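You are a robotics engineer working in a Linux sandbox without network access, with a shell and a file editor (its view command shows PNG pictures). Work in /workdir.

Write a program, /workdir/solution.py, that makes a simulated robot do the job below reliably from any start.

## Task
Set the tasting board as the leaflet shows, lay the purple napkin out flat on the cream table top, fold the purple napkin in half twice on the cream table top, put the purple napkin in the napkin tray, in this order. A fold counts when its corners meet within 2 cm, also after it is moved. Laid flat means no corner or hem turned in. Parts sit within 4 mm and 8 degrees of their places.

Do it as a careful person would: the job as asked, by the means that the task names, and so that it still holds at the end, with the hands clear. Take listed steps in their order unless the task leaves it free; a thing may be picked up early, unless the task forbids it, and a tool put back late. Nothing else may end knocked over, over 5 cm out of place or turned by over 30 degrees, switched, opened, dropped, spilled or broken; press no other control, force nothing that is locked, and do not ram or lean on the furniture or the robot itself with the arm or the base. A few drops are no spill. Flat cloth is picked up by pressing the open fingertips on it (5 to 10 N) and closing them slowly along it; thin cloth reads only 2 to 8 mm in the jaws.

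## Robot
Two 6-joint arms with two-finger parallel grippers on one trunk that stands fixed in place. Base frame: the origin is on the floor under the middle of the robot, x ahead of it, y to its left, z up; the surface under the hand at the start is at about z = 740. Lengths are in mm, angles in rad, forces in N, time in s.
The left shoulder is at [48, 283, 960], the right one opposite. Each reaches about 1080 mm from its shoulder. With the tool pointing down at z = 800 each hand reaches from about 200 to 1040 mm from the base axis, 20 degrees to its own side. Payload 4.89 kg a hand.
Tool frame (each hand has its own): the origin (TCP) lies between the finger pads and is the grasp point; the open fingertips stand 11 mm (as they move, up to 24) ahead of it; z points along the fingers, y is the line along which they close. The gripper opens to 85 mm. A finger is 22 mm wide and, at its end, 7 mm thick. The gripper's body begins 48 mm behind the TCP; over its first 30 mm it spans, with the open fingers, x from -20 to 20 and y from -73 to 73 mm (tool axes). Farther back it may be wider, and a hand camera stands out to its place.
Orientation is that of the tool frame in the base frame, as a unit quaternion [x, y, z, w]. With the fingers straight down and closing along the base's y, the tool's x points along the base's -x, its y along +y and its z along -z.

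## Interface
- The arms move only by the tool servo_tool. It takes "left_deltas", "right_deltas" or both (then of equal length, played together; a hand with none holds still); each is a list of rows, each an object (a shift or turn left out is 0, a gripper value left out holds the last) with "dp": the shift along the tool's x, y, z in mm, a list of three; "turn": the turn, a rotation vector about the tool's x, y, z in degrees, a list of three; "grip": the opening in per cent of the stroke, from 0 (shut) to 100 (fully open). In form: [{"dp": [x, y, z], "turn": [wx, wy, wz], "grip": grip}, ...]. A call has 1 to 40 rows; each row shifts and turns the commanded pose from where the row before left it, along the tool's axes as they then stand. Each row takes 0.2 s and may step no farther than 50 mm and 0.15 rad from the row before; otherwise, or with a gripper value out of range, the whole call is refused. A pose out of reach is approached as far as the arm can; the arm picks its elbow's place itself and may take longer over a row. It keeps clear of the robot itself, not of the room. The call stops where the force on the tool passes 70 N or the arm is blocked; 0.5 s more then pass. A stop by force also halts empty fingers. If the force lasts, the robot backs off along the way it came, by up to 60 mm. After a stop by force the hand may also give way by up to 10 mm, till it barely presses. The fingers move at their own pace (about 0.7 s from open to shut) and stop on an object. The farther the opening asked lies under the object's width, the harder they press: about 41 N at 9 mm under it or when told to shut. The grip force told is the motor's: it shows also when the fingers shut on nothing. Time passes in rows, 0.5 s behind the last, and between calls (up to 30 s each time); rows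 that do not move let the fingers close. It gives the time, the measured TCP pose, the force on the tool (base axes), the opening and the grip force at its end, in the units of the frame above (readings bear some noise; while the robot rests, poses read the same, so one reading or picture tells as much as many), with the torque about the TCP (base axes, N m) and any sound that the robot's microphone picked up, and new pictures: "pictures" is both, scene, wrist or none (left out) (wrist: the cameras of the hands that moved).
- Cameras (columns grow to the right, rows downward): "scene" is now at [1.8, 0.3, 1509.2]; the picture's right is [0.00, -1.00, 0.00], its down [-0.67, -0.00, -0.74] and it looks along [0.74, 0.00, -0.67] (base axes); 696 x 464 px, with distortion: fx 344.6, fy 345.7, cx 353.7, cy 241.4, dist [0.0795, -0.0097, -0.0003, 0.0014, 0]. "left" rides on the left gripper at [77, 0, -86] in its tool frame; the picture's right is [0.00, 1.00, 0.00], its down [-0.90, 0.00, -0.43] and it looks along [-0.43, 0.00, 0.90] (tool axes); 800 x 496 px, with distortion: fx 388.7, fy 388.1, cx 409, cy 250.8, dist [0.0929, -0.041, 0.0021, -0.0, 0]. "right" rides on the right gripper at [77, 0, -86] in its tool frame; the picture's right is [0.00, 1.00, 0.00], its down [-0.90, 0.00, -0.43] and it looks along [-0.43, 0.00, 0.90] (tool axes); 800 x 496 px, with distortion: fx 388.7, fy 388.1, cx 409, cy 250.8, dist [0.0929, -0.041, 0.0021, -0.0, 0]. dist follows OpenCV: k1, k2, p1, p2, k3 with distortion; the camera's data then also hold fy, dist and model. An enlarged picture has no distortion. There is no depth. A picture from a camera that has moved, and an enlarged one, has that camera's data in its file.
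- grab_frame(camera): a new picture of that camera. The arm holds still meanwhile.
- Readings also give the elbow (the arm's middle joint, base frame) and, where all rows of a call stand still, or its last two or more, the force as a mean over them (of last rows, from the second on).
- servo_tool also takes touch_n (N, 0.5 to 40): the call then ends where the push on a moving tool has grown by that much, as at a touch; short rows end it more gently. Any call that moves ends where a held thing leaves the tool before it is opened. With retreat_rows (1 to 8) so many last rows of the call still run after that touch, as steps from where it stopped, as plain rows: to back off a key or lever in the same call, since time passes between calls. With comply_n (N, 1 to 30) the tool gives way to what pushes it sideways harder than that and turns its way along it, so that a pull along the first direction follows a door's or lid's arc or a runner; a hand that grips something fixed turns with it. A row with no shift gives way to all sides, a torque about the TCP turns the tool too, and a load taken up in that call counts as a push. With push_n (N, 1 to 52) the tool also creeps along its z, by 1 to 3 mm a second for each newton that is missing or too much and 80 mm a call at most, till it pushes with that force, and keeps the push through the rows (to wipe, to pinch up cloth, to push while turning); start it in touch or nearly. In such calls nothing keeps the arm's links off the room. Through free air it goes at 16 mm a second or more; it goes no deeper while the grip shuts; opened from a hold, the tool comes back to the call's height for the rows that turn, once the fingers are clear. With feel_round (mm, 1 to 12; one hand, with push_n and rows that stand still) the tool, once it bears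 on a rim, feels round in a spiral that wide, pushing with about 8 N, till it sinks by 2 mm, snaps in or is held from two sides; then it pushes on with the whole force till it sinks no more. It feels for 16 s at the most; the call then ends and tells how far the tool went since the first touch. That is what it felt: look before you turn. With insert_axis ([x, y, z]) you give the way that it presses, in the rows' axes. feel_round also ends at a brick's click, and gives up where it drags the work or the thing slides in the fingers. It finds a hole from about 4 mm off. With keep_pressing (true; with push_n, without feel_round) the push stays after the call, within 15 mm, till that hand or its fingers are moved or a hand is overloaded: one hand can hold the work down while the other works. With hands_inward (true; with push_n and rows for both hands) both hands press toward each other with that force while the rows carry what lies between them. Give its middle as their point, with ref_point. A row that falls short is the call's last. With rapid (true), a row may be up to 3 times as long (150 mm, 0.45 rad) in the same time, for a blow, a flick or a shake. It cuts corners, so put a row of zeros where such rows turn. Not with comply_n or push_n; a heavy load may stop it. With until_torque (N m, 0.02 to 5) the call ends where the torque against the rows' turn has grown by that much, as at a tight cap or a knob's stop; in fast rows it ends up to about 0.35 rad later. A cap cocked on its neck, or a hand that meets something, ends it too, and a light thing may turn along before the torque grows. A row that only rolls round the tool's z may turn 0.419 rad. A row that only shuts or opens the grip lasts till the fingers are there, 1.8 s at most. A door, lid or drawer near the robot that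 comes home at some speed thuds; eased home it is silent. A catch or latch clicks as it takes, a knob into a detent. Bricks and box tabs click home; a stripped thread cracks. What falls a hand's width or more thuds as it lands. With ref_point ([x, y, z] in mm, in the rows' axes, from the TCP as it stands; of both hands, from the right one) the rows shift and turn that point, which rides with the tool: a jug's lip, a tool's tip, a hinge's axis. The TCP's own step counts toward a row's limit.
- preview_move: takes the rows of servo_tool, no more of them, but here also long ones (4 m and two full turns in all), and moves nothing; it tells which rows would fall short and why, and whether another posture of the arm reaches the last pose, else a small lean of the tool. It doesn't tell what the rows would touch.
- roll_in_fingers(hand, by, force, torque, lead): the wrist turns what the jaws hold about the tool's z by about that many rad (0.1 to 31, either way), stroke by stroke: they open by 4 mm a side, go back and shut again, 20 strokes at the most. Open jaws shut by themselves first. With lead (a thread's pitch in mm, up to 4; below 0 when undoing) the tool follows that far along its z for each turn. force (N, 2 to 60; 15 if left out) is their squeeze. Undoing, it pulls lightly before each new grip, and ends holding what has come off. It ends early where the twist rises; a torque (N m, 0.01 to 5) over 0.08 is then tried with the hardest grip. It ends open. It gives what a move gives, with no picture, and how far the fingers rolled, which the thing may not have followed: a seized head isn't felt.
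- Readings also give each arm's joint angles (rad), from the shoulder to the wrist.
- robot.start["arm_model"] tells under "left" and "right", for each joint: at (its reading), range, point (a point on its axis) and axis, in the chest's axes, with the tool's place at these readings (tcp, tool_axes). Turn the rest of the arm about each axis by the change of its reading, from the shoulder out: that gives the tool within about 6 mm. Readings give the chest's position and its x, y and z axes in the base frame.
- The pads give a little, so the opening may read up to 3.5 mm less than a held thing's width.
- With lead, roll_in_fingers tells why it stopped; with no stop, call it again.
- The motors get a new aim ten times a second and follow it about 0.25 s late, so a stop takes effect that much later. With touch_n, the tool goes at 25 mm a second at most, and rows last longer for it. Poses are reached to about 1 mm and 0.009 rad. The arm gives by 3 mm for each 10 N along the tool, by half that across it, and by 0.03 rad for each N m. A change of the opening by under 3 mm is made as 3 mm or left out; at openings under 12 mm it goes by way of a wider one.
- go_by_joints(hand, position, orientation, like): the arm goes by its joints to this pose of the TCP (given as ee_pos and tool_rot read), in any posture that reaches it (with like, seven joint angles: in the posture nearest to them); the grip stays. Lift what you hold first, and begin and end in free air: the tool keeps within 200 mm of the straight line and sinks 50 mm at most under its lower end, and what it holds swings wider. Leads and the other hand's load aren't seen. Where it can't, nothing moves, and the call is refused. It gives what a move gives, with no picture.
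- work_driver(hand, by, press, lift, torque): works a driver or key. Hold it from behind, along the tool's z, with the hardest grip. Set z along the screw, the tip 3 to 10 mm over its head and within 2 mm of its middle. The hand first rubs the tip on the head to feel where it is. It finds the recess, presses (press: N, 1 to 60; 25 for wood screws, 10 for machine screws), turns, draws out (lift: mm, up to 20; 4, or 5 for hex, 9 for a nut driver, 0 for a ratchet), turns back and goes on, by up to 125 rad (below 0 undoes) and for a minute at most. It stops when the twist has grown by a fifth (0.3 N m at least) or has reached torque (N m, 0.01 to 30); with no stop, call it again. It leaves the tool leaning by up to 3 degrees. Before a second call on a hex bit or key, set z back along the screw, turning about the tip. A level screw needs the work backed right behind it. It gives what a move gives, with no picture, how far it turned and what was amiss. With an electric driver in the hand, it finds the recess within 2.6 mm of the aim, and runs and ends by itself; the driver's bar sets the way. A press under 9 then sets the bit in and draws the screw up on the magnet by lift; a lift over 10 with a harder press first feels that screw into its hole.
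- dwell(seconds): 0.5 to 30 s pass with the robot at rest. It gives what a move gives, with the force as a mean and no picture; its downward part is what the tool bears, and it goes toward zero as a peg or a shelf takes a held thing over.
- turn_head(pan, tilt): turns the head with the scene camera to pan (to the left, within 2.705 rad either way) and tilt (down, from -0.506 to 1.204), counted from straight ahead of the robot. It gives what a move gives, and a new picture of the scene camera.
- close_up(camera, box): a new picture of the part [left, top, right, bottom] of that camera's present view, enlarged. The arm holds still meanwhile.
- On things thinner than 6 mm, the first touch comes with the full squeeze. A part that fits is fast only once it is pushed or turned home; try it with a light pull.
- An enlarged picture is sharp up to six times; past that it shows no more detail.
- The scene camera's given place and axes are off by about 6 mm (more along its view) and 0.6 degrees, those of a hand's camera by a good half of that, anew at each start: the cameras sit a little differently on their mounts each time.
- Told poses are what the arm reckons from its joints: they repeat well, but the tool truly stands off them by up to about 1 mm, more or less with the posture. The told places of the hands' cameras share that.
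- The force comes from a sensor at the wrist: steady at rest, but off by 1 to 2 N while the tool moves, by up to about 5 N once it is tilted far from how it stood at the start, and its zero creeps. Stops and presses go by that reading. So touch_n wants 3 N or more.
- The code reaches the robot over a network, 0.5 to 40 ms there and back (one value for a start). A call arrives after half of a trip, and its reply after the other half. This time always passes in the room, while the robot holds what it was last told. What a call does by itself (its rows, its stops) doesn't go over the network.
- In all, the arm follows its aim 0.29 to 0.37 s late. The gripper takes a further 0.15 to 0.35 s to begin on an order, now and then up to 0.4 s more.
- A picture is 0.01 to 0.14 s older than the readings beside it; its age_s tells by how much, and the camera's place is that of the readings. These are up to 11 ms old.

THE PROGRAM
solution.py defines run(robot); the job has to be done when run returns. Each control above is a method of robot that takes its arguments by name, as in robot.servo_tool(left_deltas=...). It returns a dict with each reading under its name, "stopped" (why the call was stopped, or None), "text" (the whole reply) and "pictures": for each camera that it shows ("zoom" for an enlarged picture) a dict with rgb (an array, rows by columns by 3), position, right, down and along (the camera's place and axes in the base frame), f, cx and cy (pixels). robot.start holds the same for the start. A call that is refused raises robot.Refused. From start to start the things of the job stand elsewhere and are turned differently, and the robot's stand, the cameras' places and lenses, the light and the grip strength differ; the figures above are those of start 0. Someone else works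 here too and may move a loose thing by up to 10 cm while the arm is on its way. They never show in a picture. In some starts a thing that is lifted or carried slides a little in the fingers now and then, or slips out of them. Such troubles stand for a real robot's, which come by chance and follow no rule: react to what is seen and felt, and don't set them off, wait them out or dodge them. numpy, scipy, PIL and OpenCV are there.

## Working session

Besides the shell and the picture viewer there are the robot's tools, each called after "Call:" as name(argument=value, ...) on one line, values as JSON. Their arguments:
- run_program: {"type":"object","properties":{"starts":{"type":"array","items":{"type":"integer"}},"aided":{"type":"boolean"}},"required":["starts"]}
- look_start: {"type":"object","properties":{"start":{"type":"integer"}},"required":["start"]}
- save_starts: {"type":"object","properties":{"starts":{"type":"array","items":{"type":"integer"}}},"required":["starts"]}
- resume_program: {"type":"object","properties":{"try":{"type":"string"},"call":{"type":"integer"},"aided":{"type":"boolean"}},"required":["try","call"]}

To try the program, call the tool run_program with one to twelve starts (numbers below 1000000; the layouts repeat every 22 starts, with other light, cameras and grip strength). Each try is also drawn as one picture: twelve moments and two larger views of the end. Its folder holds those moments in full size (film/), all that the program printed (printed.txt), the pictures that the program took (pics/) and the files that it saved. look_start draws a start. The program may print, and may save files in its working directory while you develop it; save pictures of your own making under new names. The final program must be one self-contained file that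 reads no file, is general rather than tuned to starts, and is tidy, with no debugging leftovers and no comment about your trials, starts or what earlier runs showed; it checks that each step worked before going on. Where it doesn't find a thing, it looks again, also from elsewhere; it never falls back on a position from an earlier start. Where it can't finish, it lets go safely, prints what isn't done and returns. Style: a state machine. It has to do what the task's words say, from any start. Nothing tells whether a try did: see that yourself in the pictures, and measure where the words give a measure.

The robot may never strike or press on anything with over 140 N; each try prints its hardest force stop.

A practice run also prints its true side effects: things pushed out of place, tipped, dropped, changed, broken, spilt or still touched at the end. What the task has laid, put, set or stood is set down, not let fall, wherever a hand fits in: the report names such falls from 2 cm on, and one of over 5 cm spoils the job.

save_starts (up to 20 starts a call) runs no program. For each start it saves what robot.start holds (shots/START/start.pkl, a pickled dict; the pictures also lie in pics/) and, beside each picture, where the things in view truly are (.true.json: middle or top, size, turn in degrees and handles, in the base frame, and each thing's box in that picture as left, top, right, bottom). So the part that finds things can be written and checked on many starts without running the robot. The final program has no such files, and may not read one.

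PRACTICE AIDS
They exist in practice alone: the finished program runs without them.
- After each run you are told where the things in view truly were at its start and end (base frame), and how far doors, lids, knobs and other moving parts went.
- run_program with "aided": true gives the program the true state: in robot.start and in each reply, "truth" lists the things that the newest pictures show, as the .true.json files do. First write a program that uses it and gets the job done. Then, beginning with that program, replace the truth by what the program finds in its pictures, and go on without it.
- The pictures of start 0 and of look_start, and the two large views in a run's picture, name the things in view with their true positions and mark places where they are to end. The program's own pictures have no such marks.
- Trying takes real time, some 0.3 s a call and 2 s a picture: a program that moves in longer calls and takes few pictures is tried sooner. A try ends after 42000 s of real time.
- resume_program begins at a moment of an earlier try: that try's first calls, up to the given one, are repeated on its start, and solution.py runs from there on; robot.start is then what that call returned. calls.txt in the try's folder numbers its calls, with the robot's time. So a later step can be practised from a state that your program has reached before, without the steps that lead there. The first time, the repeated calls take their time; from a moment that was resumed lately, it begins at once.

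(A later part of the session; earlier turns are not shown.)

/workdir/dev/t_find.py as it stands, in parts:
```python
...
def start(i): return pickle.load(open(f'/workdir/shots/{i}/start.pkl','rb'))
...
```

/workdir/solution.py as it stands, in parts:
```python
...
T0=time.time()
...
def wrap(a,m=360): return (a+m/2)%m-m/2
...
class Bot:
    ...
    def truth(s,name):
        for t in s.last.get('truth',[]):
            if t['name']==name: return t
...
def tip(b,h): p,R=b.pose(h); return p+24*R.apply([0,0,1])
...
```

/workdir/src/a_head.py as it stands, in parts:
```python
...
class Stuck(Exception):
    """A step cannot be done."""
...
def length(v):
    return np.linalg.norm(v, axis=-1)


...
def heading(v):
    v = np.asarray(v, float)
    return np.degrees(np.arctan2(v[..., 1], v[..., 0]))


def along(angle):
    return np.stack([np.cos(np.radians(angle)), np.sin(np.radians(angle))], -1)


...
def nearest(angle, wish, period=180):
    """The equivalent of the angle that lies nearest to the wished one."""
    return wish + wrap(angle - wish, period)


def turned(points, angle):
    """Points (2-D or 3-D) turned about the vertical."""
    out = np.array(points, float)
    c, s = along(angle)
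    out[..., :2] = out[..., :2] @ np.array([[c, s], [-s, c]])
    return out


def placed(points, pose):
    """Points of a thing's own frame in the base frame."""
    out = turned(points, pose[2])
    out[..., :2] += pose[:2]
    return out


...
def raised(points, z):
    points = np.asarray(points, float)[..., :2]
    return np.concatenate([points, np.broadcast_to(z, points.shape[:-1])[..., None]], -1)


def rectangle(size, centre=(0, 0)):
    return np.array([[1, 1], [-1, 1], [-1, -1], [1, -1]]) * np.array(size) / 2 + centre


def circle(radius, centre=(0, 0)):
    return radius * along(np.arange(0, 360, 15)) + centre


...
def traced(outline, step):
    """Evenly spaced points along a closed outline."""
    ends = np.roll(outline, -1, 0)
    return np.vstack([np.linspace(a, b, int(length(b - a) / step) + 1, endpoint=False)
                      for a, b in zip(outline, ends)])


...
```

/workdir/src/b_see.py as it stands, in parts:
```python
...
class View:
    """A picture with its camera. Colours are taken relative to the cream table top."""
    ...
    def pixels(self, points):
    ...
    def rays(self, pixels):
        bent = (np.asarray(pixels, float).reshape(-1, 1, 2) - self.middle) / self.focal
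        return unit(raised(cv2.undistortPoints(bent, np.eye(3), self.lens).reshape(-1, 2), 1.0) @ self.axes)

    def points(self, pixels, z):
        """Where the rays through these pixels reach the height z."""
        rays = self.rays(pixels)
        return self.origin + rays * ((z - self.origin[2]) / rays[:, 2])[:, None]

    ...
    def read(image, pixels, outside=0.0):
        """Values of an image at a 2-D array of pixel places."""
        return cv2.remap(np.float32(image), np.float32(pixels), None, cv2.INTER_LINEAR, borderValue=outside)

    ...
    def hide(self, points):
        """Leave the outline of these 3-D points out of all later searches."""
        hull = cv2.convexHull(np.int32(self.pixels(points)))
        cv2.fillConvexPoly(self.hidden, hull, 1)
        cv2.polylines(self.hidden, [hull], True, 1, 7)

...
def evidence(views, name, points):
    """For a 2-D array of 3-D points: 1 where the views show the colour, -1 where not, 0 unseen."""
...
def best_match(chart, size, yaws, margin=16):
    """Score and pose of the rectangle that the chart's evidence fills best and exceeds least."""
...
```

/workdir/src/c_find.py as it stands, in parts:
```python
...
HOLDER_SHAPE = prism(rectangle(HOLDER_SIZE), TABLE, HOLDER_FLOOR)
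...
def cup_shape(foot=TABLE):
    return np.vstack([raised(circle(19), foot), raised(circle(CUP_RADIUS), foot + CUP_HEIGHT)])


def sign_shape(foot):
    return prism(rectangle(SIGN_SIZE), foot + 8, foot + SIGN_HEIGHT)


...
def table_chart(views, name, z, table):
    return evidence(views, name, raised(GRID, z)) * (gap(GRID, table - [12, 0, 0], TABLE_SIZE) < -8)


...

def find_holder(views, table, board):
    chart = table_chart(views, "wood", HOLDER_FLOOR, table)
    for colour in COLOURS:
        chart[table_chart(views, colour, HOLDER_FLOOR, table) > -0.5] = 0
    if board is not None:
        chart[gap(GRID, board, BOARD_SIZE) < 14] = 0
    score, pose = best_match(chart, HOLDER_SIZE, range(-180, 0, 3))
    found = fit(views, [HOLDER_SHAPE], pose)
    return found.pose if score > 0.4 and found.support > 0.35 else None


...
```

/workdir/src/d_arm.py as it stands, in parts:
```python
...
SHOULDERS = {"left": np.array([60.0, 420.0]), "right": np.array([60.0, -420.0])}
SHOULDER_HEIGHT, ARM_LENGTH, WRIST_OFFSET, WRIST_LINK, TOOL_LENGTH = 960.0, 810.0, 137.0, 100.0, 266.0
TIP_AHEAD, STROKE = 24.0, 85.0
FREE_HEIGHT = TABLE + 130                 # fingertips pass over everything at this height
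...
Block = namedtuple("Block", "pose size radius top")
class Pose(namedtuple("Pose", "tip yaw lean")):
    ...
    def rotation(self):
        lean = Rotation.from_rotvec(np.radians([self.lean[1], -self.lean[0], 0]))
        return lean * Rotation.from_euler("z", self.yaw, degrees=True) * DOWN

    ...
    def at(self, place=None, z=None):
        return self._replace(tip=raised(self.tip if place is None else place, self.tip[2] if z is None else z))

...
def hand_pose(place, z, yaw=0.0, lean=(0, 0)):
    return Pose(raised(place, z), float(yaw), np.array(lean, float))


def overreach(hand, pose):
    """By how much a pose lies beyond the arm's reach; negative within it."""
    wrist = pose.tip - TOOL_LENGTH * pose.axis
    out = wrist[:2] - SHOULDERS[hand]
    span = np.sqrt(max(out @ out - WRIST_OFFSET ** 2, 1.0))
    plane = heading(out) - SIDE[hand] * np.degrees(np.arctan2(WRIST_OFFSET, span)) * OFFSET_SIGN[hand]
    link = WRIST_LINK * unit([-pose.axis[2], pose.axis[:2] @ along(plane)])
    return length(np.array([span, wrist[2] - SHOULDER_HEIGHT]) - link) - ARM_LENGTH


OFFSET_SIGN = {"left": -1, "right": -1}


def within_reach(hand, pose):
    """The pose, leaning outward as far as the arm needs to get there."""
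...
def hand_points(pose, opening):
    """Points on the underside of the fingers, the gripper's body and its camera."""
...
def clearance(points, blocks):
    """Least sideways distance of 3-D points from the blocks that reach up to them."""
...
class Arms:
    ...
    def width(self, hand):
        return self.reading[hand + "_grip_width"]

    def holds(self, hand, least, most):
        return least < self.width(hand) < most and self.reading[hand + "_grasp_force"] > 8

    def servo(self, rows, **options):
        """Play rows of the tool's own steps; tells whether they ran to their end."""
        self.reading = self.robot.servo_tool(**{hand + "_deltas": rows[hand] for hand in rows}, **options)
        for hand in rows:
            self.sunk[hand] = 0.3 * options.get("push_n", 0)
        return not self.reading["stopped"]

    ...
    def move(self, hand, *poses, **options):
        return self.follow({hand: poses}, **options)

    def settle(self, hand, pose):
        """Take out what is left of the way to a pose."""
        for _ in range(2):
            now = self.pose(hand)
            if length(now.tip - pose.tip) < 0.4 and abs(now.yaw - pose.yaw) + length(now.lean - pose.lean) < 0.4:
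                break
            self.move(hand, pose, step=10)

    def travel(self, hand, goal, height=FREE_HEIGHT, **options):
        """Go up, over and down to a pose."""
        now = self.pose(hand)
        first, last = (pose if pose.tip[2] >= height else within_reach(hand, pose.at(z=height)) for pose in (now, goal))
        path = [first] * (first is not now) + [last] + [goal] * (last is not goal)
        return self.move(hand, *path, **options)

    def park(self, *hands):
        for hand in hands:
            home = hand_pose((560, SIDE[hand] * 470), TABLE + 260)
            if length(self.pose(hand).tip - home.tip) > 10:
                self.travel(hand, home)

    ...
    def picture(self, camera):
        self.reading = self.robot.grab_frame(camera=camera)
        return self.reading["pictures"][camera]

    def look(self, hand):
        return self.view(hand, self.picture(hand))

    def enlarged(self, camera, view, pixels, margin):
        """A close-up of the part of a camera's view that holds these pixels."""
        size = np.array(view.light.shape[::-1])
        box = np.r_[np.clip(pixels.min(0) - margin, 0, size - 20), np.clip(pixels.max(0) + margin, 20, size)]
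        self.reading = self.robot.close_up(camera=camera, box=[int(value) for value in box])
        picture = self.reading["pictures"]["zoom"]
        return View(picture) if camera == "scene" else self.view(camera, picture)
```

```bash
cd /workdir/src; python3 - <<'E'
s=open('d_arm.py').read()
s=s.replace("plane = heading(out) - SIDE[hand] * np.degrees(np.arctan2(WRIST_OFFSET, span)) * OFFSET_SIGN[hand]","plane = heading(out) + SIDE[hand] * np.degrees(np.arctan2(WRIST_OFFSET, span))")
s=s.replace('OFFSET_SIGN = {"left": -1, "right": -1}\n\n\n','').replace("960.0, 810.0, 137.0","960.0, 806.0, 134.0")
open('d_arm.py','w').write(s)
E
cat > e_plan.py <<'E'


# ------------------------------------------------------------------ planning the board's way

WEBS = {0.0: 66, 75.0: 66, -75.0: 66, 141.0: 50, -141.0: 50}      # walls beside the wells: opening to take them
WEB_DIP = 8.5
TILTS = (0, 10, -10, 20, -20, 30, -30, 38, -38, 45, -45)
Hold = namedtuple("Hold", "hand web tilt")


def board_hand(board, hold, lift=0.0):
    """The hand that holds a wall of the board, leaning across it, its lowest corner dipped in a well."""
    tilt = np.radians(max(abs(hold.tilt), 1e-3))
    ahead, behind = min(WEB_DIP / np.tan(tilt), 22 * np.cos(tilt)), WEB_DIP * np.tan(tilt)
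    across = WELL_LINE + np.sign(hold.tilt) * (11 * np.cos(tilt) - (ahead - behind) / 2)
    return hand_pose(placed((hold.web, across), board), BOARD_TOP - WEB_DIP + 11 * np.sin(tilt) + lift,
                     board[2] + 90, hold.tilt * along(board[2] + 90))


def board_way(start, end, count=10):
    return np.linspace(start, np.r_[end[:2], nearest(end[2], start[2])], count)


def holds_along(way, holds, lift=0.0):
    """The first of the holds that can take the board at the way's start and lead it to the end."""
    for hold in holds:
        if all(overreach(hold.hand, board_hand(board, hold, height)) < -3
               for board, height in ((way[0], max(lift, 25)), (way[-1], max(lift, 25)), (way[len(way) // 2], lift))):
            return hold
    return None


def board_room(board, blocks, table):
    """Least distance of the board from the blocks and from the table's edges."""
    outline = placed(traced(rectangle(BOARD_SIZE), 15), board)
    inside = min((gap(block.pose[:2], board, BOARD_SIZE) - block.radius for block in blocks), default=np.inf)
    return min(clearance(raised(outline, TABLE), blocks), inside, 10 - gap(outline, table, TABLE_SIZE).max())


def plan_slide(board, blocks, table, carry, holds):
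    """A hold and a straight way that slide the board to where the carrying hold reaches it best."""
    def cost(pose):
        return (max(min(overreach(hold.hand, board_hand(pose, hold, 90)) for hold in carry), -12)
                + 0.04 * length(pose[:2] - board[:2]) + 0.15 * abs(pose[2] - board[2]))

    steps = product(range(-140, 21, 20), range(-240, 81, 20), range(-50, 51, 10))
    margin = min(board_room(board, blocks, table) - 3, 14)
    for end in sorted((board + step for step in steps), key=cost):
        if cost(end) > cost(board) - 5:
            break
        way = board_way(board, end)
        if all(board_room(pose, blocks, table) > margin for pose in way[::-1]):
            hold = holds_along(way, holds)
            if hold:
                return hold, way
    return None
E
cat > f_job.py <<'E'


# ------------------------------------------------------------------ the job

class Scene:
    """What is known of the things on the table, and the ways of looking for them."""

    SURVEY = ((660, 470, 0), (780, 400, 0), (800, 170, 0), (670, 90, 0))      # x, y to the own side, yaw

    def __init__(self, arms):
        self.arms = arms
        self.table = self.board = self.holder = self.tray = self.heap = None
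        self.cups, self.signs = {}, {}            # loose ones, by colour
        self.set_cups, self.set_signs = {}, {}    # colours on the board, by seat

    def look_round(self, hand, shift=0.0):
        shots = []
        self.arms.park(*(other for other in HANDS if other != hand))
        for x, y, yaw in self.SURVEY:
            pose = hand_pose((x + 0.3 * shift, SIDE[hand] * y + shift), TABLE + 290, yaw + 0.4 * shift)
            self.arms.travel(hand, within_reach(hand, pose), grip=STROKE)
            picture = self.arms.picture(hand)
            shots.append((picture, self.arms.pose(hand).rotation))
        error = mount_error([View(picture) for picture, _ in shots], shots[-1][1], self.arms.width(hand))
        log("mount", hand, error) #DBG
        if error is not None:
            self.arms.mount[hand] = error
        return [View(picture, rotation.apply(self.arms.mount[hand])) for picture, rotation in shots]

    def survey(self):
        """Look at the whole table and find everything that is not set yet."""
        for shift in (0, -50, 50):
            views = self.look_round("left", shift) + self.look_round("right", shift)
            missing = self.take_stock(views)
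            if not missing:
                return
        raise Stuck("not found: " + ", ".join(missing))

    def take_stock(self, views):
        if self.table is None:
            self.table = find_table(views)
        self.tray = find_tray(views, self.table)
        self.heap = GRID[table_chart(views, "purple", TABLE + 15, self.table) > 0]
        self.board = find_board(views, self.table)
        self.holder = find_holder(views, self.table, self.board)
        things = {"tray": self.tray, "board": self.board, "sign holder": self.holder}
        if self.holder is not None:
            self.signs = {colour: find_sign(views, colour, self.holder)
                          for colour in COLOURS if colour not in self.set_signs.values()}
        things.update({colour + " sign": pose for colour, pose in self.signs.items()})
        self.signs = {colour: pose for colour, pose in self.signs.items() if pose is not None}
        self.hide_signs(views)
        self.cups = {}
        for colour in COLOURS:
            if colour not in self.set_cups.values():
                things[colour + " cup"] = place = find_cup(views, colour, self.table, self.cups.values())
                if place is not None:
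                    self.cups[colour] = place
        return [name for name, pose in things.items() if pose is None]

    def seat(self, seat, line):
        return np.r_[placed((seat, line), self.board), self.board[2]]

    def hide_signs(self, views):
        shapes = [placed(sign_shape(HOLDER_FLOOR), pose) for pose in self.signs.values()]
        if self.board is not None:
            shapes += [placed(sign_shape(BOARD_TOP - SEAT_DEPTH), self.seat(seat, SLOT_LINE)) for seat in self.set_signs]
        for view, shape in product(views, shapes):
            view.hide(shape)

    def blocks(self, *without):
        """The things that stand on the table, as obstacles."""
        foot = BOARD_TOP - SEAT_DEPTH
        blocks = {"tray": Block(self.tray, TRAY_SIZE, 0, TRAY_TOP), "board": Block(self.board, BOARD_SIZE, 0, BOARD_TOP),
                  "holder": Block(self.holder, HOLDER_SIZE, 0, TABLE + 16)}
        for colour, place in self.cups.items():
            blocks[colour + " cup"] = Block(np.r_[place, 0], (0, 0), CUP_RADIUS, TABLE + CUP_HEIGHT + 2)
        for colour, pose in self.signs.items():
            blocks[colour + " sign"] = Block(pose, SIGN_SIZE, 0, HOLDER_FLOOR + SIGN_HEIGHT)
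        for seat, colour in self.set_cups.items():
            blocks[colour + " cup"] = Block(self.seat(seat, WELL_LINE), (0, 0), CUP_RADIUS, foot + CUP_HEIGHT + 2)
        for seat, colour in self.set_signs.items():
            blocks[colour + " sign"] = Block(self.seat(seat, SLOT_LINE), SIGN_SIZE, 0, foot + SIGN_HEIGHT)
        if len(self.heap):
            centre, size, yaw = cv2.minAreaRect(np.float32(self.heap))
            blocks["napkin"] = Block(np.r_[centre, yaw], size, 0, TABLE + 66)
        return [block for name, block in blocks.items() if name not in without]

    def height_over(self, points, margin, *without):
        """Height of the tallest thing within the margin of these points."""
        return max([TABLE] + [block.top for block in self.blocks(*without)
                              if gap(points, block.pose, block.size).min() - block.radius < margin])

    def see_board(self, hand):
        """Look at the board again from where the hand is; tells whether it was where expected."""
        views = [self.arms.look(hand)]
        self.hide_signs(views)
        for seat in self.set_cups:
            views[0].hide(placed(cup_shape(BOARD_TOP - SEAT_DEPTH), self.seat(seat, WELL_LINE)))
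        board = fit_board(views, self.board)
        if board is None:
            return False
        shift, self.board = length(board[:2] - self.board[:2]), board
        return shift < 12

    def see_sign(self, hand, colour):
        views = [self.arms.look(hand)]
        holder = fit_holder(views, self.holder)
        pose = None if holder is None else find_sign(views, colour, holder)
        if pose is not None:
            self.holder, self.signs[colour] = holder, pose
        return pose is not None

    def see_cup(self, hand, colour):
        views = [self.arms.look(hand)]
        self.hide_signs(views)
        place = find_cup(views, colour, self.table, [place for other, place in self.cups.items() if other != colour])
        if place is None:
            return False
        shift, self.cups[colour] = length(place - self.cups[colour]), place
        return shift < 15


class BoardWork:
    """The states that set the tasting board. Each returns the next state."""

    CARRY = [Hold("right", 0.0, tilt) for tilt in TILTS if abs(tilt) <= 30]
    SLIDE = sorted((Hold(*parts) for parts in product(HANDS[::-1], WEBS, TILTS)),
                   key=lambda hold: abs(hold.tilt) + 0.2 * abs(hold.web))

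    def survey(self):
        self.count("look over the table", 12)
        self.scene.survey()
        return self.next_on_board if self.orders else self.read_leaflet

    def read_leaflet(self):
        self.arms.park(*HANDS)
        back = self.scene.table[0] + TABLE_SIZE[0] / 2 + 80
        for shift in (0, 250, -250, 500, -500):
            wide = View(self.arms.picture("scene"))
            y = self.scene.table[1] + shift
            region = wide.pixels([[back, y + 260, TABLE + 330], [back, y - 260, TABLE + 20]])
            view = self.arms.enlarged("scene", wide, region, 0)
            corners = find_plan(view)
            if corners is not None:
                view = self.arms.enlarged("scene", wide, wide.pixels(view.origin + 1e3 * view.rays(corners)), 25)
                corners = find_plan(view)
            self.orders = None if corners is None else read_plan(view, corners)
            log("leaflet", self.orders) #DBG
            if self.orders:
                return self.next_on_board
        raise Stuck("the leaflet cannot be read")

    def next_on_board(self):
        scene = self.scene
        if not scene.set_signs and not self.board_at_hand():
            return self.clear_place
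        if len(scene.set_signs) < len(SEATS):
            return self.set_sign
        return self.set_cup if len(scene.set_cups) < len(SEATS) else self.check_board

    # -- bringing the board to the front right, where the hand reaches it and the napkin has room

    def board_at_hand(self):
        board, table = self.scene.board, self.scene.table
        return board[0] < table[0] - 80 and board[1] < table[1] - 400

    def board_place(self):
        """The place for the board, and the cups that stand in its way."""
        scene, options = self.scene, []
        fixed = scene.blocks("board", *(colour + " cup" for colour in COLOURS))
        for x, y, yaw in product(range(-218, -99, 10), range(-500, -429, 10), range(-110, -69, 10)):
            pose = np.array([scene.table[0] + x, scene.table[1] + y, yaw])
            if gap(placed(rectangle(BOARD_SIZE), pose), scene.table, TABLE_SIZE).max() < -9:
                cups = [colour for colour, place in scene.cups.items() if gap(place, pose, BOARD_SIZE) < CUP_RADIUS + 24]
                room = min(clearance(raised(placed(traced(rectangle(BOARD_SIZE), 15), pose), TABLE), fixed), 35)
                options.append((100 * len(cups) - 20 * room + 0.5 * y + 0.1 * x + abs(yaw + 90), pose, cups))
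        return min(options, key=lambda option: option[0])[1:]

    def clear_place(self):
        scene = self.scene
        place, cups = self.board_place()
        if not cups:
            return self.fetch_board
        self.count("make room for the board", 10)
        colour = cups[0]
        spots = GRID[::3, ::3].reshape(-1, 2)
        blocks = scene.blocks(colour + " cup") + [Block(place, BOARD_SIZE, 0, BOARD_TOP)]
        room = np.min([gap(spots, block.pose, block.size) - block.radius for block in blocks]
                      + [20 - gap(spots, scene.table, TABLE_SIZE)], 0)
        cost = (length(spots - scene.cups[colour]) - 12 * np.minimum(room, 66)
                + 20 * np.maximum(length(spots - SHOULDERS["right"]) - 830, 0))
        spot = spots[cost.argmin()]
        held = self.take_cup(colour)
        if held is None:
            return self.survey
        target = held.at(spot)
        if not self.carry(target, CUP_HEIGHT - self.CUP_DIP, 45, colour + " cup"):
            return self.lost
        self.lower(target, 10)
        self.let_go(62, 35)
        scene.cups[colour] = spot
        return self.clear_place

    def take_board(self, hold):
        """Look at the board from close by and grip it; tells whether the hand holds it."""
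        arms, scene, hand = self.arms, self.scene, hold.hand
        arms.park(*(other for other in HANDS if other != hand))
        planned = scene.board
        grip = self.board_grip(hold, planned)
        arms.travel(hand, within_reach(hand, grip._replace(tip=grip.tip - [40, 0, -110], lean=grip.lean * 0)), grip=STROKE)
        if not scene.see_board(hand):
            return False
        grip = self.board_grip(hold, scene.board)
        arms.move(hand, within_reach(hand, grip.at(z=FREE_HEIGHT)), grip.at(z=grip.tip[2] + 25), grip=WEBS[hold.web])
        arms.settle(hand, grip.at(z=grip.tip[2] + 25))
        if arms.move(hand, grip, touch_n=8):
            arms.grip(hand, 0)
            if arms.holds(hand, *((12, 23) if abs(hold.web) > 100 else (26, 42))):
                return True
        self.let_go(WEBS[hold.web], 25, hand)
        return False

    @staticmethod
    def board_grip(hold, board, lift=0.0, wish=0.0):
        pose = board_hand(board, hold, lift)
        return pose._replace(yaw=nearest(pose.yaw, wish))

    def lead_board(self, hold, way, lift):
        path = [self.board_grip(hold, way[0], lift, self.arms.pose(hold.hand).yaw)]
        for board in way[1:]:
            path.append(self.board_grip(hold, board, lift, path[-1].yaw))
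        return self.arms.move(hold.hand, *path, step=25 if lift else 14), path[-1]

    def fetch_board(self):
        self.count("bring the board within reach", 10)
        scene = self.scene
        way = board_way(scene.board, self.board_place()[0])
        swept = np.vstack([placed(traced(rectangle(BOARD_SIZE), 20), pose) for pose in board_way(way[0], way[-1], 25)])
        lift = scene.height_over(swept, 15, "board") - TABLE + 16
        hold = holds_along(way, self.CARRY, lift)
        log("carry", hold, lift, way[0], way[-1]) #DBG
        if hold is None:
            return self.slide_board
        if not self.take_board(hold):
            return self.survey
        way = board_way(scene.board, way[-1])
        arrived, end = self.lead_board(hold, way, lift)
        if not arrived:
            return self.lost
        self.lower(end.at(z=end.tip[2] - lift), 12)
        self.let_go(WEBS[hold.web], 25)
        scene.board = way[-1]
        self.arms.travel("right", hand_pose(scene.board[:2], TABLE + 190), grip=STROKE)
        return self.next_on_board if scene.see_board("right") else self.survey

    def slide_board(self):
        scene = self.scene
        plan = plan_slide(scene.board, scene.blocks("board"), scene.table, self.CARRY, self.SLIDE)
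        log("slide", plan and (plan[0], plan[1][0], plan[1][-1])) #DBG
        if plan is None:
            raise Stuck("the board is out of reach")
        hold, way = plan
        if not self.take_board(hold):
            return self.survey
        _, end = self.lead_board(hold, board_way(scene.board, way[-1]), 0.0)
        self.let_go(WEBS[hold.web], 25, hold.hand)
        scene.board = way[-1]
        above = hand_pose(scene.board[:2] - [120, 0], TABLE + 170)
        self.arms.travel(hold.hand, within_reach(hold.hand, above), grip=STROKE)
        return self.fetch_board if scene.see_board(hold.hand) else self.survey

    # -- what the right hand does with signs and cups

    CUP_DIP, SIGN_DIP = 17.0, 28.0        # how far the fingertips reach down beside them

    def carry(self, target, hanging, margin, name):
        """Take what the hand holds to above the target, just clear of what stands in the way."""
        now = self.arms.pose("right")
        z = self.scene.height_over(np.linspace(now.tip, target.tip, 40), margin, name) + hanging + 14
        z = max(z, now.tip[2])
        path = [within_reach("right", pose.at(z=z)) for pose in (now, target)]
        return self.arms.move("right", path[0], step=15) and self.arms.move("right", path[1], step=30)

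    def lower(self, pose, above, force=5, hand="right"):
        """Go down to the pose, the last part by touch; tells how far above it the hand stopped."""
        self.arms.move(hand, pose.at(z=pose.tip[2] + above), step=15)
        self.arms.settle(hand, pose.at(z=pose.tip[2] + above))
        self.arms.move(hand, pose.at(z=pose.tip[2] - 4), step=2.5, touch_n=force)
        return self.arms.pose(hand).tip[2] - pose.tip[2]

    def let_go(self, opening, rise, hand="right"):
        self.arms.grip(hand, opening)
        now = self.arms.pose(hand)
        self.arms.move(hand, now.at(z=now.tip[2] + rise), step=15)

    def lost(self):
        """Something has left the fingers: open them and look over the table again."""
        self.let_go(50, 40)
        return self.survey

    def best_grip(self, place, z, yaws, opening, name):
        """The most upright grip with one of these yaws that the arm reaches and the fingers have room for."""
        blocks, options = self.scene.blocks(name), []
        for yaw, tilt in product(yaws, (0, 6, -6, 12, -12, 18, -18, 25, -25)):
            pose = hand_pose(place, z, yaw, tilt * along(yaw))
            if overreach("right", pose.at(z=z + 35)) < -2:
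                room = clearance(hand_points(pose, opening), blocks)
                options.append((abs(tilt) + 0.03 * abs(yaw) - 4 * min(room, 12), pose))
        if not options:
            raise Stuck("the " + name + " is out of reach")
        return min(options, key=lambda option: option[0])[1]

    def take_cup(self, colour):
        """Look at a cup from above and grip it; gives the hand's pose, or None."""
        arms, scene = self.arms, self.scene
        arms.park("left")
        z = TABLE + CUP_HEIGHT - self.CUP_DIP
        grip = self.best_grip(scene.cups[colour], z, range(-90, 91, 10), 66, colour + " cup")
        arms.travel("right", within_reach("right", grip.at(z=FREE_HEIGHT)), grip=STROKE)
        if not scene.see_cup("right", colour):
            return None
        grip = grip.at(scene.cups[colour])
        arms.move("right", grip.at(z=z + 30), grip=66, step=25)
        arms.settle("right", grip.at(z=z + 30))
        if arms.move("right", grip, touch_n=5):
            arms.grip("right", 2 * CUP_RADIUS - 5)
            if arms.holds("right", 2 * CUP_RADIUS - 4.5, 2 * CUP_RADIUS + 3):
                return grip
        self.let_go(66, 35)
        return None

    def set_sign(self):
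        self.count("set the signs", 12)
        arms, scene = self.arms, self.scene
        seat, colour = next(pair for pair in zip(SEATS, self.orders[0]) if pair[0] not in scene.set_signs)
        arms.park("left")
        sign = scene.signs[colour]
        facing = hand_pose(sign[:2] - turned((0, 25), sign[2]), FREE_HEIGHT, sign[2] + 90)
        arms.travel("right", within_reach("right", facing), grip=STROKE)
        if not scene.see_sign("right", colour):
            return self.survey
        sign = scene.signs[colour]
        turn = wrap(scene.board[2] - sign[2])
        yaws = [yaw for yaw in (sign[2], sign[2] + 180) if abs(nearest(yaw + turn, 0, 360)) < 150]
        grip = self.best_grip(sign[:2], HOLDER_FLOOR + SIGN_HEIGHT - self.SIGN_DIP, yaws, 24, colour + " sign")
        above = grip.at(z=grip.tip[2] + self.SIGN_DIP + 7)
        arms.move("right", within_reach("right", grip.at(z=FREE_HEIGHT)), above, grip=24)
        arms.settle("right", above)
        if arms.move("right", grip, touch_n=5):
            arms.settle("right", grip)
            arms.grip("right", 0)
        if not arms.holds("right", 1, 7):
            return self.lost
        del scene.signs[colour]

        def in_slot():
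            slot = scene.seat(seat, SLOT_LINE)
            turn = wrap(slot[2] - sign[2])
            return hand_pose(slot[:2], BOARD_TOP - SEAT_DEPTH + SIGN_HEIGHT - self.SIGN_DIP,
                             nearest(grip.yaw + turn, 0, 360), turned(grip.lean, turn))

        if not (arms.move("right", grip.at(z=grip.tip[2] + 14), step=5)
                and self.carry(in_slot(), SIGN_HEIGHT - self.SIGN_DIP, 40, colour + " sign")):
            return self.lost
        scene.see_board("right")
        short = self.lower(in_slot(), SEAT_DEPTH + 4)
        log("SIGN short", short) #DBG
        if short > 4:
            arms.servo({"right": [{}] * 2}, push_n=8, feel_round=4, insert_axis=list(arms.pose("right").rotation.inv().apply([0, 0, -1])))
            log("SIGN felt", arms.pose("right").tip - in_slot().tip, arms.reading["text"][-300:]) #DBG
        self.let_go(24, self.SIGN_DIP + 10)
        scene.set_signs[seat] = colour
        return self.next_on_board

    def set_cup(self):
        self.count("set the cups", 12)
        arms, scene = self.arms, self.scene
        seat, colour = next(pair for pair in zip(SEATS, self.orders[1]) if pair[0] not in scene.set_cups)
        grip = self.take_cup(colour)
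        if grip is None:
            return self.survey
        del scene.cups[colour]

        def in_well():
            well = scene.seat(seat, WELL_LINE)
            yaw = nearest(well[2] + 90, 0)
            return hand_pose(well[:2], grip.tip[2] + BOARD_TOP - SEAT_DEPTH - TABLE, yaw, turned(grip.lean, yaw - grip.yaw))

        if not self.carry(in_well(), CUP_HEIGHT - self.CUP_DIP, 45, colour + " cup"):
            return self.lost
        scene.see_board("right")
        short = self.lower(in_well(), SEAT_DEPTH + 5)
        log("CUP short", short) #DBG
        self.let_go(60, self.CUP_DIP + 15)
        scene.set_cups[seat] = colour
        return self.next_on_board

    def check_board(self):
        self.arms.travel("right", hand_pose(self.scene.board[:2] + [20, 0], TABLE + 190), grip=STROKE)
        self.scene.see_board("right")
        self.done.append("set the tasting board")
        return self.make_room
E
cat > z_run.py <<'E'


class Job(BoardWork):
    STEPS = ("set the tasting board", "lay the napkin flat", "fold the napkin twice", "put the napkin in the tray")

    def __init__(self, robot):
        self.arms = Arms(robot)
        self.scene = Scene(self.arms)
        self.orders, self.done, self.tries = None, [], Counter()

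    def count(self, aim, most):
        """Count a try at something, and give up after too many."""
        self.tries[aim] += 1
        if self.tries[aim] > most:
            raise Stuck("could not " + aim)

    def make_room(self):
        return None


def run(robot):
    job = Job(robot)
    state = job.survey
    state = debug_start(job, state) #DBG
    try:
        while state:
            log("STATE", state.__name__) #DBG
            state = state()
    except (Stuck, robot.Refused) as reason:
        print("Stopped:", reason)
    debug_end(job) #DBG
E
cat >> c_find.py <<'E'
E
python3 - <<'E'
s=open('/workdir/src/c_find.py').read()
s=s.replace('''    score, pose = best_match(chart, HOLDER_SIZE, range(-180, 0, 3))
    found = fit(views, [HOLDER_SHAPE], pose)
    return found.pose if score > 0.4 and found.support > 0.35 else None
''','''    score, pose = best_match(chart, HOLDER_SIZE, range(-180, 0, 3))
    return fit_holder(views, pose) if score > 0.4 else None
''')
s=s.replace('''def find_holder(''','''def fit_holder(views, pose):
    found = fit(views, [HOLDER_SHAPE], pose)
    return found.pose if found.support > 0.35 and found.count > 30 else None


def find_holder(''')
open('/workdir/src/c_find.py','w').write(s)
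E
cat > ../dev/dbg.py <<'E'


# ---- debugging harness (not part of the final program)
import time, pickle, traceback
np.set_printoptions(precision=1, suppress=True, linewidth=200)
LOG=open('log.txt','w'); T0=time.time()
def log(*a): print(*[np.round(x,2) if isinstance(x,float) else x for x in a],file=LOG,flush=True)
class Spy:
    def __init__(s,robot):
        s.r=robot; s.start=robot.start; s.Refused=robot.Refused; s.n=0; s.rec=[]; s.truth={}; s.note('start',{},robot.start)
    def note(s,name,kw,L):
        T=L.get('truth') or []
        if T:
            s.now=T
            for nm in set(t['name'] for t in T):
                new=[t for t in T if t['name']==nm]
                s.truth[nm]=new
        if L.get('pictures'): s.rec.append(dict(n=s.n,cams=list(L['pictures']),**{k:v for k,v in L.items() if k not in('pictures','text','arm_model')}))
        if name in('servo_tool','dwell'):
            hs=[h for h in HANDS if h+'_deltas' in kw] or HANDS
            log(' #%d t%.1f w%.0f'%(s.n,L['time_s'],time.time()-T0),*['%s%s F%s w%.1f g%.0f'%(h[0],L[h+'_ee_pos'],L[h+'_force'],L[h+'_grip_width'],L[h+'_grasp_force']) for h in hs],*[k for k in kw if 'deltas' not in k],(L['stopped'] or '')[:70],*[l[:140] for l in L['text'].split('\n') if any(w in l for w in('reach','clear of','short','sound','thud','click'))])
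        elif name!='start': log(' #%d'%s.n,name,kw.get('camera',''))
    def __getattr__(s,name):
        f=getattr(s.r,name)
        def g(**kw):
            s.n+=1; L=f(**kw)
            if 'time_s' in L: s.note(name,kw,L)
            return L
        return g
_Arms=Arms
class Arms(_Arms):
    def __init__(s,robot):
        global SPY
        SPY=Spy(robot); _Arms.__init__(s,SPY)
def tr(name,key='centre'): return [t for t in SPY.truth.get(name,[]) if key in t]
def trpose(t): return np.array([*t['centre'][:2],t['yaw']],float)
def debug_start(job,state): return state
def debug_end(job):
    pickle.dump(SPY.rec,open('rec.pkl','wb')); log('END',time.time()-T0)
_run=run
def run(robot):
    try: _run(robot)
    except Exception:
        log(traceback.format_exc()); print(traceback.format_exc()[-600:]); debug_end(None)
E
cat > ../dev/x1.py <<'E'

# ---- experiment: truth in place of the finders
MEM={}
def keep(name,views):
    return [t for t in MEM.get(name,[])]
_note=Spy.note
def note(s,name,kw,L):
    _note(s,name,kw,L)
    for t in L.get('truth') or []:
        if 'centre' not in t or t['name']=='purple napkin': continue
        M=MEM.setdefault(t['name'],[]); near=[m for m in M if t['name'] not in('tasting cup','name sign') or length(np.array(m['centre'])-t['centre'])<20]
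        for m in near: M.remove(m)
        M.append(t)
    for t in L.get('truth') or []:
        if t['name']=='cream table top': MEM['table']=[t]
Spy.note=note
def one(name): return trpose(MEM[name][-1]) if MEM.get(name) else None
_ft=find_table
def find_table(views):
    t=_ft(views); log('table',t); return np.r_[MEM['table'][0]['top'][:2],0] if 'table' in MEM else t
def find_tray(v,t): return one('napkin tray')
def find_board(v,t): return one('tasting board')
def fit_board(v,p): return one('tasting board')
def find_holder(v,t,b):
    h=one('sign holder')
    if h is None:
        S=np.array([trpose(t) for t in MEM['name sign']]); h=S.mean(0)
    return h
def fit_holder(v,p): return one('sign holder') if MEM.get('sign holder') else p
def find_sign(views,colour,holder):
    want=placed(({'blue':-90,'yellow':-30,'red':30,'green':90}[colour],0),holder)
    return trpose(min(MEM['name sign'],key=lambda t:length(np.array(t['centre'][:2])-want)))
def find_cup(views,colour,table,taken=()):
    C=[np.array(t['centre'][:2],float) for t in (MEM['tasting cup'] if len(views)>1 else tr('tasting cup'))]
    sc=[np.maximum(evidence(views,colour,raised(np.vstack([circle(r,c) for r in(16,19,22,25)]),774)[None]),0).mean() for c in C]
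    return C[int(np.argmax(sc))]
def read_plan(v,c): return [['red','green','blue','yellow']]*2
_fp=find_plan
def find_plan(v):
    c=_fp(v); log('plan',c is not None and c.tolist()); return c if c is not None else np.array([[200,200],[400,200],[400,260],[200,260]])
def mount_error(*a): return None
def debug_start(job,state):
    r=job.arms.robot; p=job.arms.pose('right')
    if MEM['tasting board'][0]['centre'][0]==964:
      for d,z in((895,800),(905,800),(915,800),(890,900),(900,900)):
        g=hand_pose((60+d,-420),z-24); L=r.r.preview_move(right_deltas=[{'dp':p.rotation.inv().apply(g.tip-p.tip).tolist()}]); r.n+=1; log('PREVIEW',d,z,overreach('right',g),L['text'][:200])
    return state
def make_room(self):
    a,s=self.arms,self.scene
    if int(a.robot.start['pictures']['scene']['f']*10)%2: return None
    g=hand_pose(s.holder[:2],TABLE+9,s.holder[2]); a.travel('right',within_reach('right',g.at(z=FREE_HEIGHT-30)),grip=40); a.look('right')
    a.move('right',g.at(z=775)); a.move('right',g,touch_n=8); a.grip('right',0); log('HOLDER w',a.width('right'))
    a.move('right',g.at(g.tip[:2]-[0,90]),step=14); self.let_go(40,80); a.look('right'); a.park('right')
Job.make_room=make_room
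E
cat > ../dev/build.sh <<'E'
#!/bin/bash
# build.sh [experiment files...] ; no argument: the final program
cd /workdir
if [ $# -eq 0 ]; then cat src/*.py | grep -v '#DBG' > solution.py; else cat src/*.py dev/dbg.py "$@" > solution.py; fi
python3 -m py_compile solution.py && wc -l solution.py
E
chmod +x ../dev/build.sh; ../dev/build.sh dev/x1.py
```

```text
1202 solution.py
```

Call:
run_program(starts=[0,2], aided=true)

```text
start 0: the program ran to its end; ended at 3 s after 8 calls; force stops 0; side effects: none; picture: runs/017_start0/film.png
truly, at the start (base frame, mm): tasting board middle [964.0, 82.0, 751.0], turned -86.0 degrees; tasting cup middle [692.0, -174.0, 759.0], turned 87.0 degrees; name sign middle [779.0, -337.0, 778.0], turned -91.0 degrees; tasting cup middle [911.0, -376.0, 759.0], turned 99.0 degrees; name sign middle [778.0, -397.0, 778.0], turned -91.0 degrees; tasting cup middle [782.0, -113.0, 759.0], turned -113.0 degrees; name sign middle [781.0, -217.0, 778.0], turned -91.0 degrees; tasting cup middle [672.0, -400.0, 759.0], turned -98.0 degrees; name sign middle [780.0, -277.0, 778.0], turned -91.0 degrees; purple napkin middle [735.0, 0.0, 759.0], its own corners [[830.0, 10.0, 741.0], [753.0, -41.0, 741.0], [618.0, -38.0, 741.0], [683.0, 93.0, 741.0]], 25% lying open; cream table top top [860.0, 0.0, 740.0], turned -90.0 degrees; napkin tray top [733.0, 373.0, 745.0], turned -105.0 degrees; napkin tray middle [733.0, 373.0, 750.0], turned -105.0 degrees; sign holder middle [780.0, -307.0, 748.0], turned -91.0 degrees
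truly, at the end (base frame, mm): tasting board middle [964.0, 82.0, 751.0], turned -86.0 degrees; tasting cup middle [692.0, -174.0, 759.0], turned 87.0 degrees; name sign middle [779.0, -337.0, 778.0], turned -91.0 degrees; tasting cup middle [911.0, -376.0, 759.0], turned 99.0 degrees; name sign middle [778.0, -397.0, 778.0], turned -91.0 degrees; tasting cup middle [782.0, -113.0, 759.0], turned -113.0 degrees; name sign middle [781.0, -217.0, 778.0], turned -91.0 degrees; tasting cup middle [672.0, -400.0, 759.0], turned -98.0 degrees; name sign middle [780.0, -277.0, 778.0], turned -91.0 degrees; purple napkin middle [735.0, 0.0, 759.0], its own corners [[830.0, 10.0, 741.0], [753.0, -41.0, 741.0], [618.0, -38.0, 741.0], [683.0, 93.0, 741.0]], 25% lying open; cream table top top [860.0, 0.0, 740.0], turned -90.0 degrees; napkin tray top [733.0, 373.0, 745.0], turned -105.0 degrees; napkin tray middle [733.0, 373.0, 750.0], turned -105.0 degrees; sign holder middle [780.0, -307.0, 748.0], turned -91.0 degrees
 "solution.py", line 803, in survey
    self.scene.survey()
    ~~~~~~~~~~~~~~~~~^^
  File "solution.py", line 703, in survey
    views = self.look_round("left", shift) + self.look_round("right", shift)
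            ~~~~~~~~~~~~~~~^^^^^^^^^^^^^^^
  File "solution.py", line 693, in look_round
    shots.append((picture, self.arms.pose(hand).rotation))
                           ~~~~~~~~~~~~~~^^^^^^
  File "solution.py", line 531, in pose
    rotation = Rotation.from_quat(self.reading[hand + "_tool_rot"])
                                  ~~~~~~~~~~~~^^^^^^^^^^^^^^^^^^^^
KeyError: 'left_tool_rot'

start 2: the program ran to its end; ended at 4 s after 3 calls; force stops 0; side effects: none; picture: runs/017_start2/film.png
truly, at the start (base frame, mm): tasting board middle [1052.0, 94.0, 751.0], turned -93.0 degrees; tasting cup middle [873.0, -14.0, 759.0], turned -152.0 degrees; name sign middle [890.0, -222.0, 778.0], turned -89.0 degrees; tasting cup middle [673.0, -46.0, 759.0], turned 126.0 degrees; name sign middle [891.0, -282.0, 778.0], turned -89.0 degrees; tasting cup middle [786.0, -93.0, 759.0], turned -19.0 degrees; name sign middle [889.0, -102.0, 778.0], turned -89.0 degrees; tasting cup middle [773.0, -185.0, 759.0], turned 141.0 degrees; name sign middle [889.0, -162.0, 778.0], turned -89.0 degrees; purple napkin middle [727.0, 98.0, 757.0], its own corners [[817.0, 158.0, 753.0], [791.0, 76.0, 741.0], [691.0, -29.0, 747.0], [646.0, 185.0, 741.0]], 35% lying open; cream table top top [860.0, 100.0, 740.0], turned -90.0 degrees; napkin tray top [823.0, 453.0, 745.0], turned -124.0 degrees; napkin tray middle [823.0, 453.0, 750.0], turned -124.0 degrees; sign holder middle [890.0, -192.0, 748.0], turned -89.0 degrees
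truly, at the end (base frame, mm): tasting board middle [1052.0, 94.0, 751.0], turned -93.0 degrees; tasting cup middle [873.0, -14.0, 759.0], turned -152.0 degrees; name sign middle [890.0, -222.0, 778.0], turned -89.0 degrees; tasting cup middle [673.0, -46.0, 759.0], turned 126.0 degrees; name sign middle [891.0, -282.0, 778.0], turned -89.0 degrees; tasting cup middle [786.0, -93.0, 759.0], turned -19.0 degrees; name sign middle [889.0, -102.0, 778.0], turned -89.0 degrees; tasting cup middle [773.0, -185.0, 759.0], turned 141.0 degrees; name sign middle [889.0, -162.0, 778.0], turned -89.0 degrees; purple napkin middle [727.0, 98.0, 757.0], its own corners [[817.0, 158.0, 753.0], [791.0, 76.0, 741.0], [691.0, -29.0, 747.0], [646.0, 185.0, 741.0]], 35% lying open; cream table top top [860.0, 100.0, 740.0], turned -90.0 degrees; napkin tray top [823.0, 453.0, 745.0], turned -124.0 degrees; napkin tray middle [823.0, 453.0, 750.0], turned -124.0 degrees
 "solution.py", line 803, in survey
    self.scene.survey()
    ~~~~~~~~~~~~~~~~~^^
  File "solution.py", line 703, in survey
    views = self.look_round("left", shift) + self.look_round("right", shift)
            ~~~~~~~~~~~~~~~^^^^^^^^^^^^^^^
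  File "solution.py", line 693, in look_round
    shots.append((picture, self.arms.pose(hand).rotation))
                           ~~~~~~~~~~~~~~^^^^^^
  File "solution.py", line 531, in pose
    rotation = Rotation.from_quat(self.reading[hand + "_tool_rot"])
                                  ~~~~~~~~~~~~^^^^^^^^^^^^^^^^^^^^
KeyError: 'left_tool_rot'
```

```bash
cd /workdir; python3 - <<'E'
s=open('src/d_arm.py').read()
s=s.replace('''        self.reading = self.robot.grab_frame(camera=camera)
        return self.reading["pictures"][camera]
''','''        if camera == "scene":
            return self.robot.grab_frame(camera=camera)["pictures"][camera]
        self.servo({camera: [{}]}, pictures="wrist")
        return self.reading["pictures"][camera]
''')
s=s.replace('''        self.reading = self.robot.close_up(camera=camera, box=[int(value) for value in box])
        picture = self.reading["pictures"]["zoom"]
''','''        picture = self.robot.close_up(camera=camera, box=[int(value) for value in box])["pictures"]["zoom"]
''')
open('src/d_arm.py','w').write(s)
s=open('dev/dbg.py').read()
s=s.replace("            if 'time_s' in L: s.note(name,kw,L)","            s.note(name,kw,L)")
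open('dev/dbg.py','w').write(s)
E
dev/build.sh dev/x1.py; grep PREVIEW -A2 runs/017_start0/log.txt | cut -c1-260; cat runs/017_start0/calls.txt | cut -c1-150; ls runs/017_start0/pics
```

```text
1203 solution.py
PREVIEW 895 800 -16.82 every row is in reach
PREVIEW 905 800 -6.76 every row is in reach
PREVIEW 915 800 3.3 every row is in reach
PREVIEW 890 900 -5.19 every row is in reach
PREVIEW 900 900 4.66 every row is in reach
STATE survey
 #6 t1.4 w4 r[559.5, -469.5, 1024.2] F[0.4, 0.3, -0.1] w85.1 g0 
1 0.1 s preview_move
2 0.1 s preview_move
3 0.1 s preview_move
4 0.1 s preview_move
5 0.2 s preview_move
6 1.4 s servo_tool
7 3.3 s servo_tool
8 3.3 s grab_frame
000_left.json
000_left.png
000_right.json
000_right.png
000_scene.json
000_scene.png
008_left.json
008_left.png
```

Call:
run_program(starts=[0], aided=true)

```text
start 0: the program ran to its end; ended at 347 s after 215 calls; force stops 0; side effects: none; picture: runs/018_start0/film.png
truly, at the start (base frame, mm): tasting board middle [964.0, 82.0, 751.0], turned -86.0 degrees; tasting cup middle [692.0, -174.0, 759.0], turned 87.0 degrees; name sign middle [779.0, -337.0, 778.0], turned -91.0 degrees; tasting cup middle [911.0, -376.0, 759.0], turned 99.0 degrees; name sign middle [778.0, -397.0, 778.0], turned -91.0 degrees; tasting cup middle [782.0, -113.0, 759.0], turned -113.0 degrees; name sign middle [781.0, -217.0, 778.0], turned -91.0 degrees; tasting cup middle [672.0, -400.0, 759.0], turned -98.0 degrees; name sign middle [780.0, -277.0, 778.0], turned -91.0 degrees; purple napkin middle [735.0, 0.0, 759.0], its own corners [[830.0, 10.0, 741.0], [753.0, -41.0, 741.0], [618.0, -38.0, 741.0], [683.0, 93.0, 741.0]], 25% lying open; cream table top top [860.0, 0.0, 740.0], turned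 -90.0 degrees; napkin tray top [733.0, 373.0, 745.0], turned -105.0 degrees; napkin tray middle [733.0, 373.0, 750.0], turned -105.0 degrees; sign holder middle [780.0, -307.0, 748.0], turned -91.0 degrees
truly, at the end (base frame, mm): tasting board middle [642.0, -500.0, 751.0], turned -90.0 degrees; tasting cup middle [631.0, -388.0, 771.0], turned 87.0 degrees; name sign middle [675.0, -389.0, 782.0], turned -90.0 degrees; tasting cup middle [629.0, -463.0, 771.0], turned 100.0 degrees; name sign middle [675.0, -463.0, 782.0], turned -90.0 degrees; tasting cup middle [629.0, -537.0, 771.0], turned -54.0 degrees; name sign middle [675.0, -538.0, 782.0], turned -90.0 degrees; tasting cup middle [630.0, -612.0, 771.0], turned -99.0 degrees; name sign middle [674.0, -611.0, 782.0], turned -90.0 degrees; purple napkin middle [735.0, 0.0, 759.0], its own corners [[830.0, 10.0, 741.0], [753.0, -41.0, 741.0], [618.0, -38.0, 741.0], [683.0, 93.0, 741.0]], 25% lying open; cream table top top [860.0, 0.0, 740.0], turned -90.0 degrees; napkin tray top [733.0, 373.0, 745.0], turned -105.0 degrees; napkin tray middle [733.0, 373.0, 750.0], turned -105.0 degrees; sign holder middle [780.0, -398.0, 748.0], turned -91.0 degrees
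```

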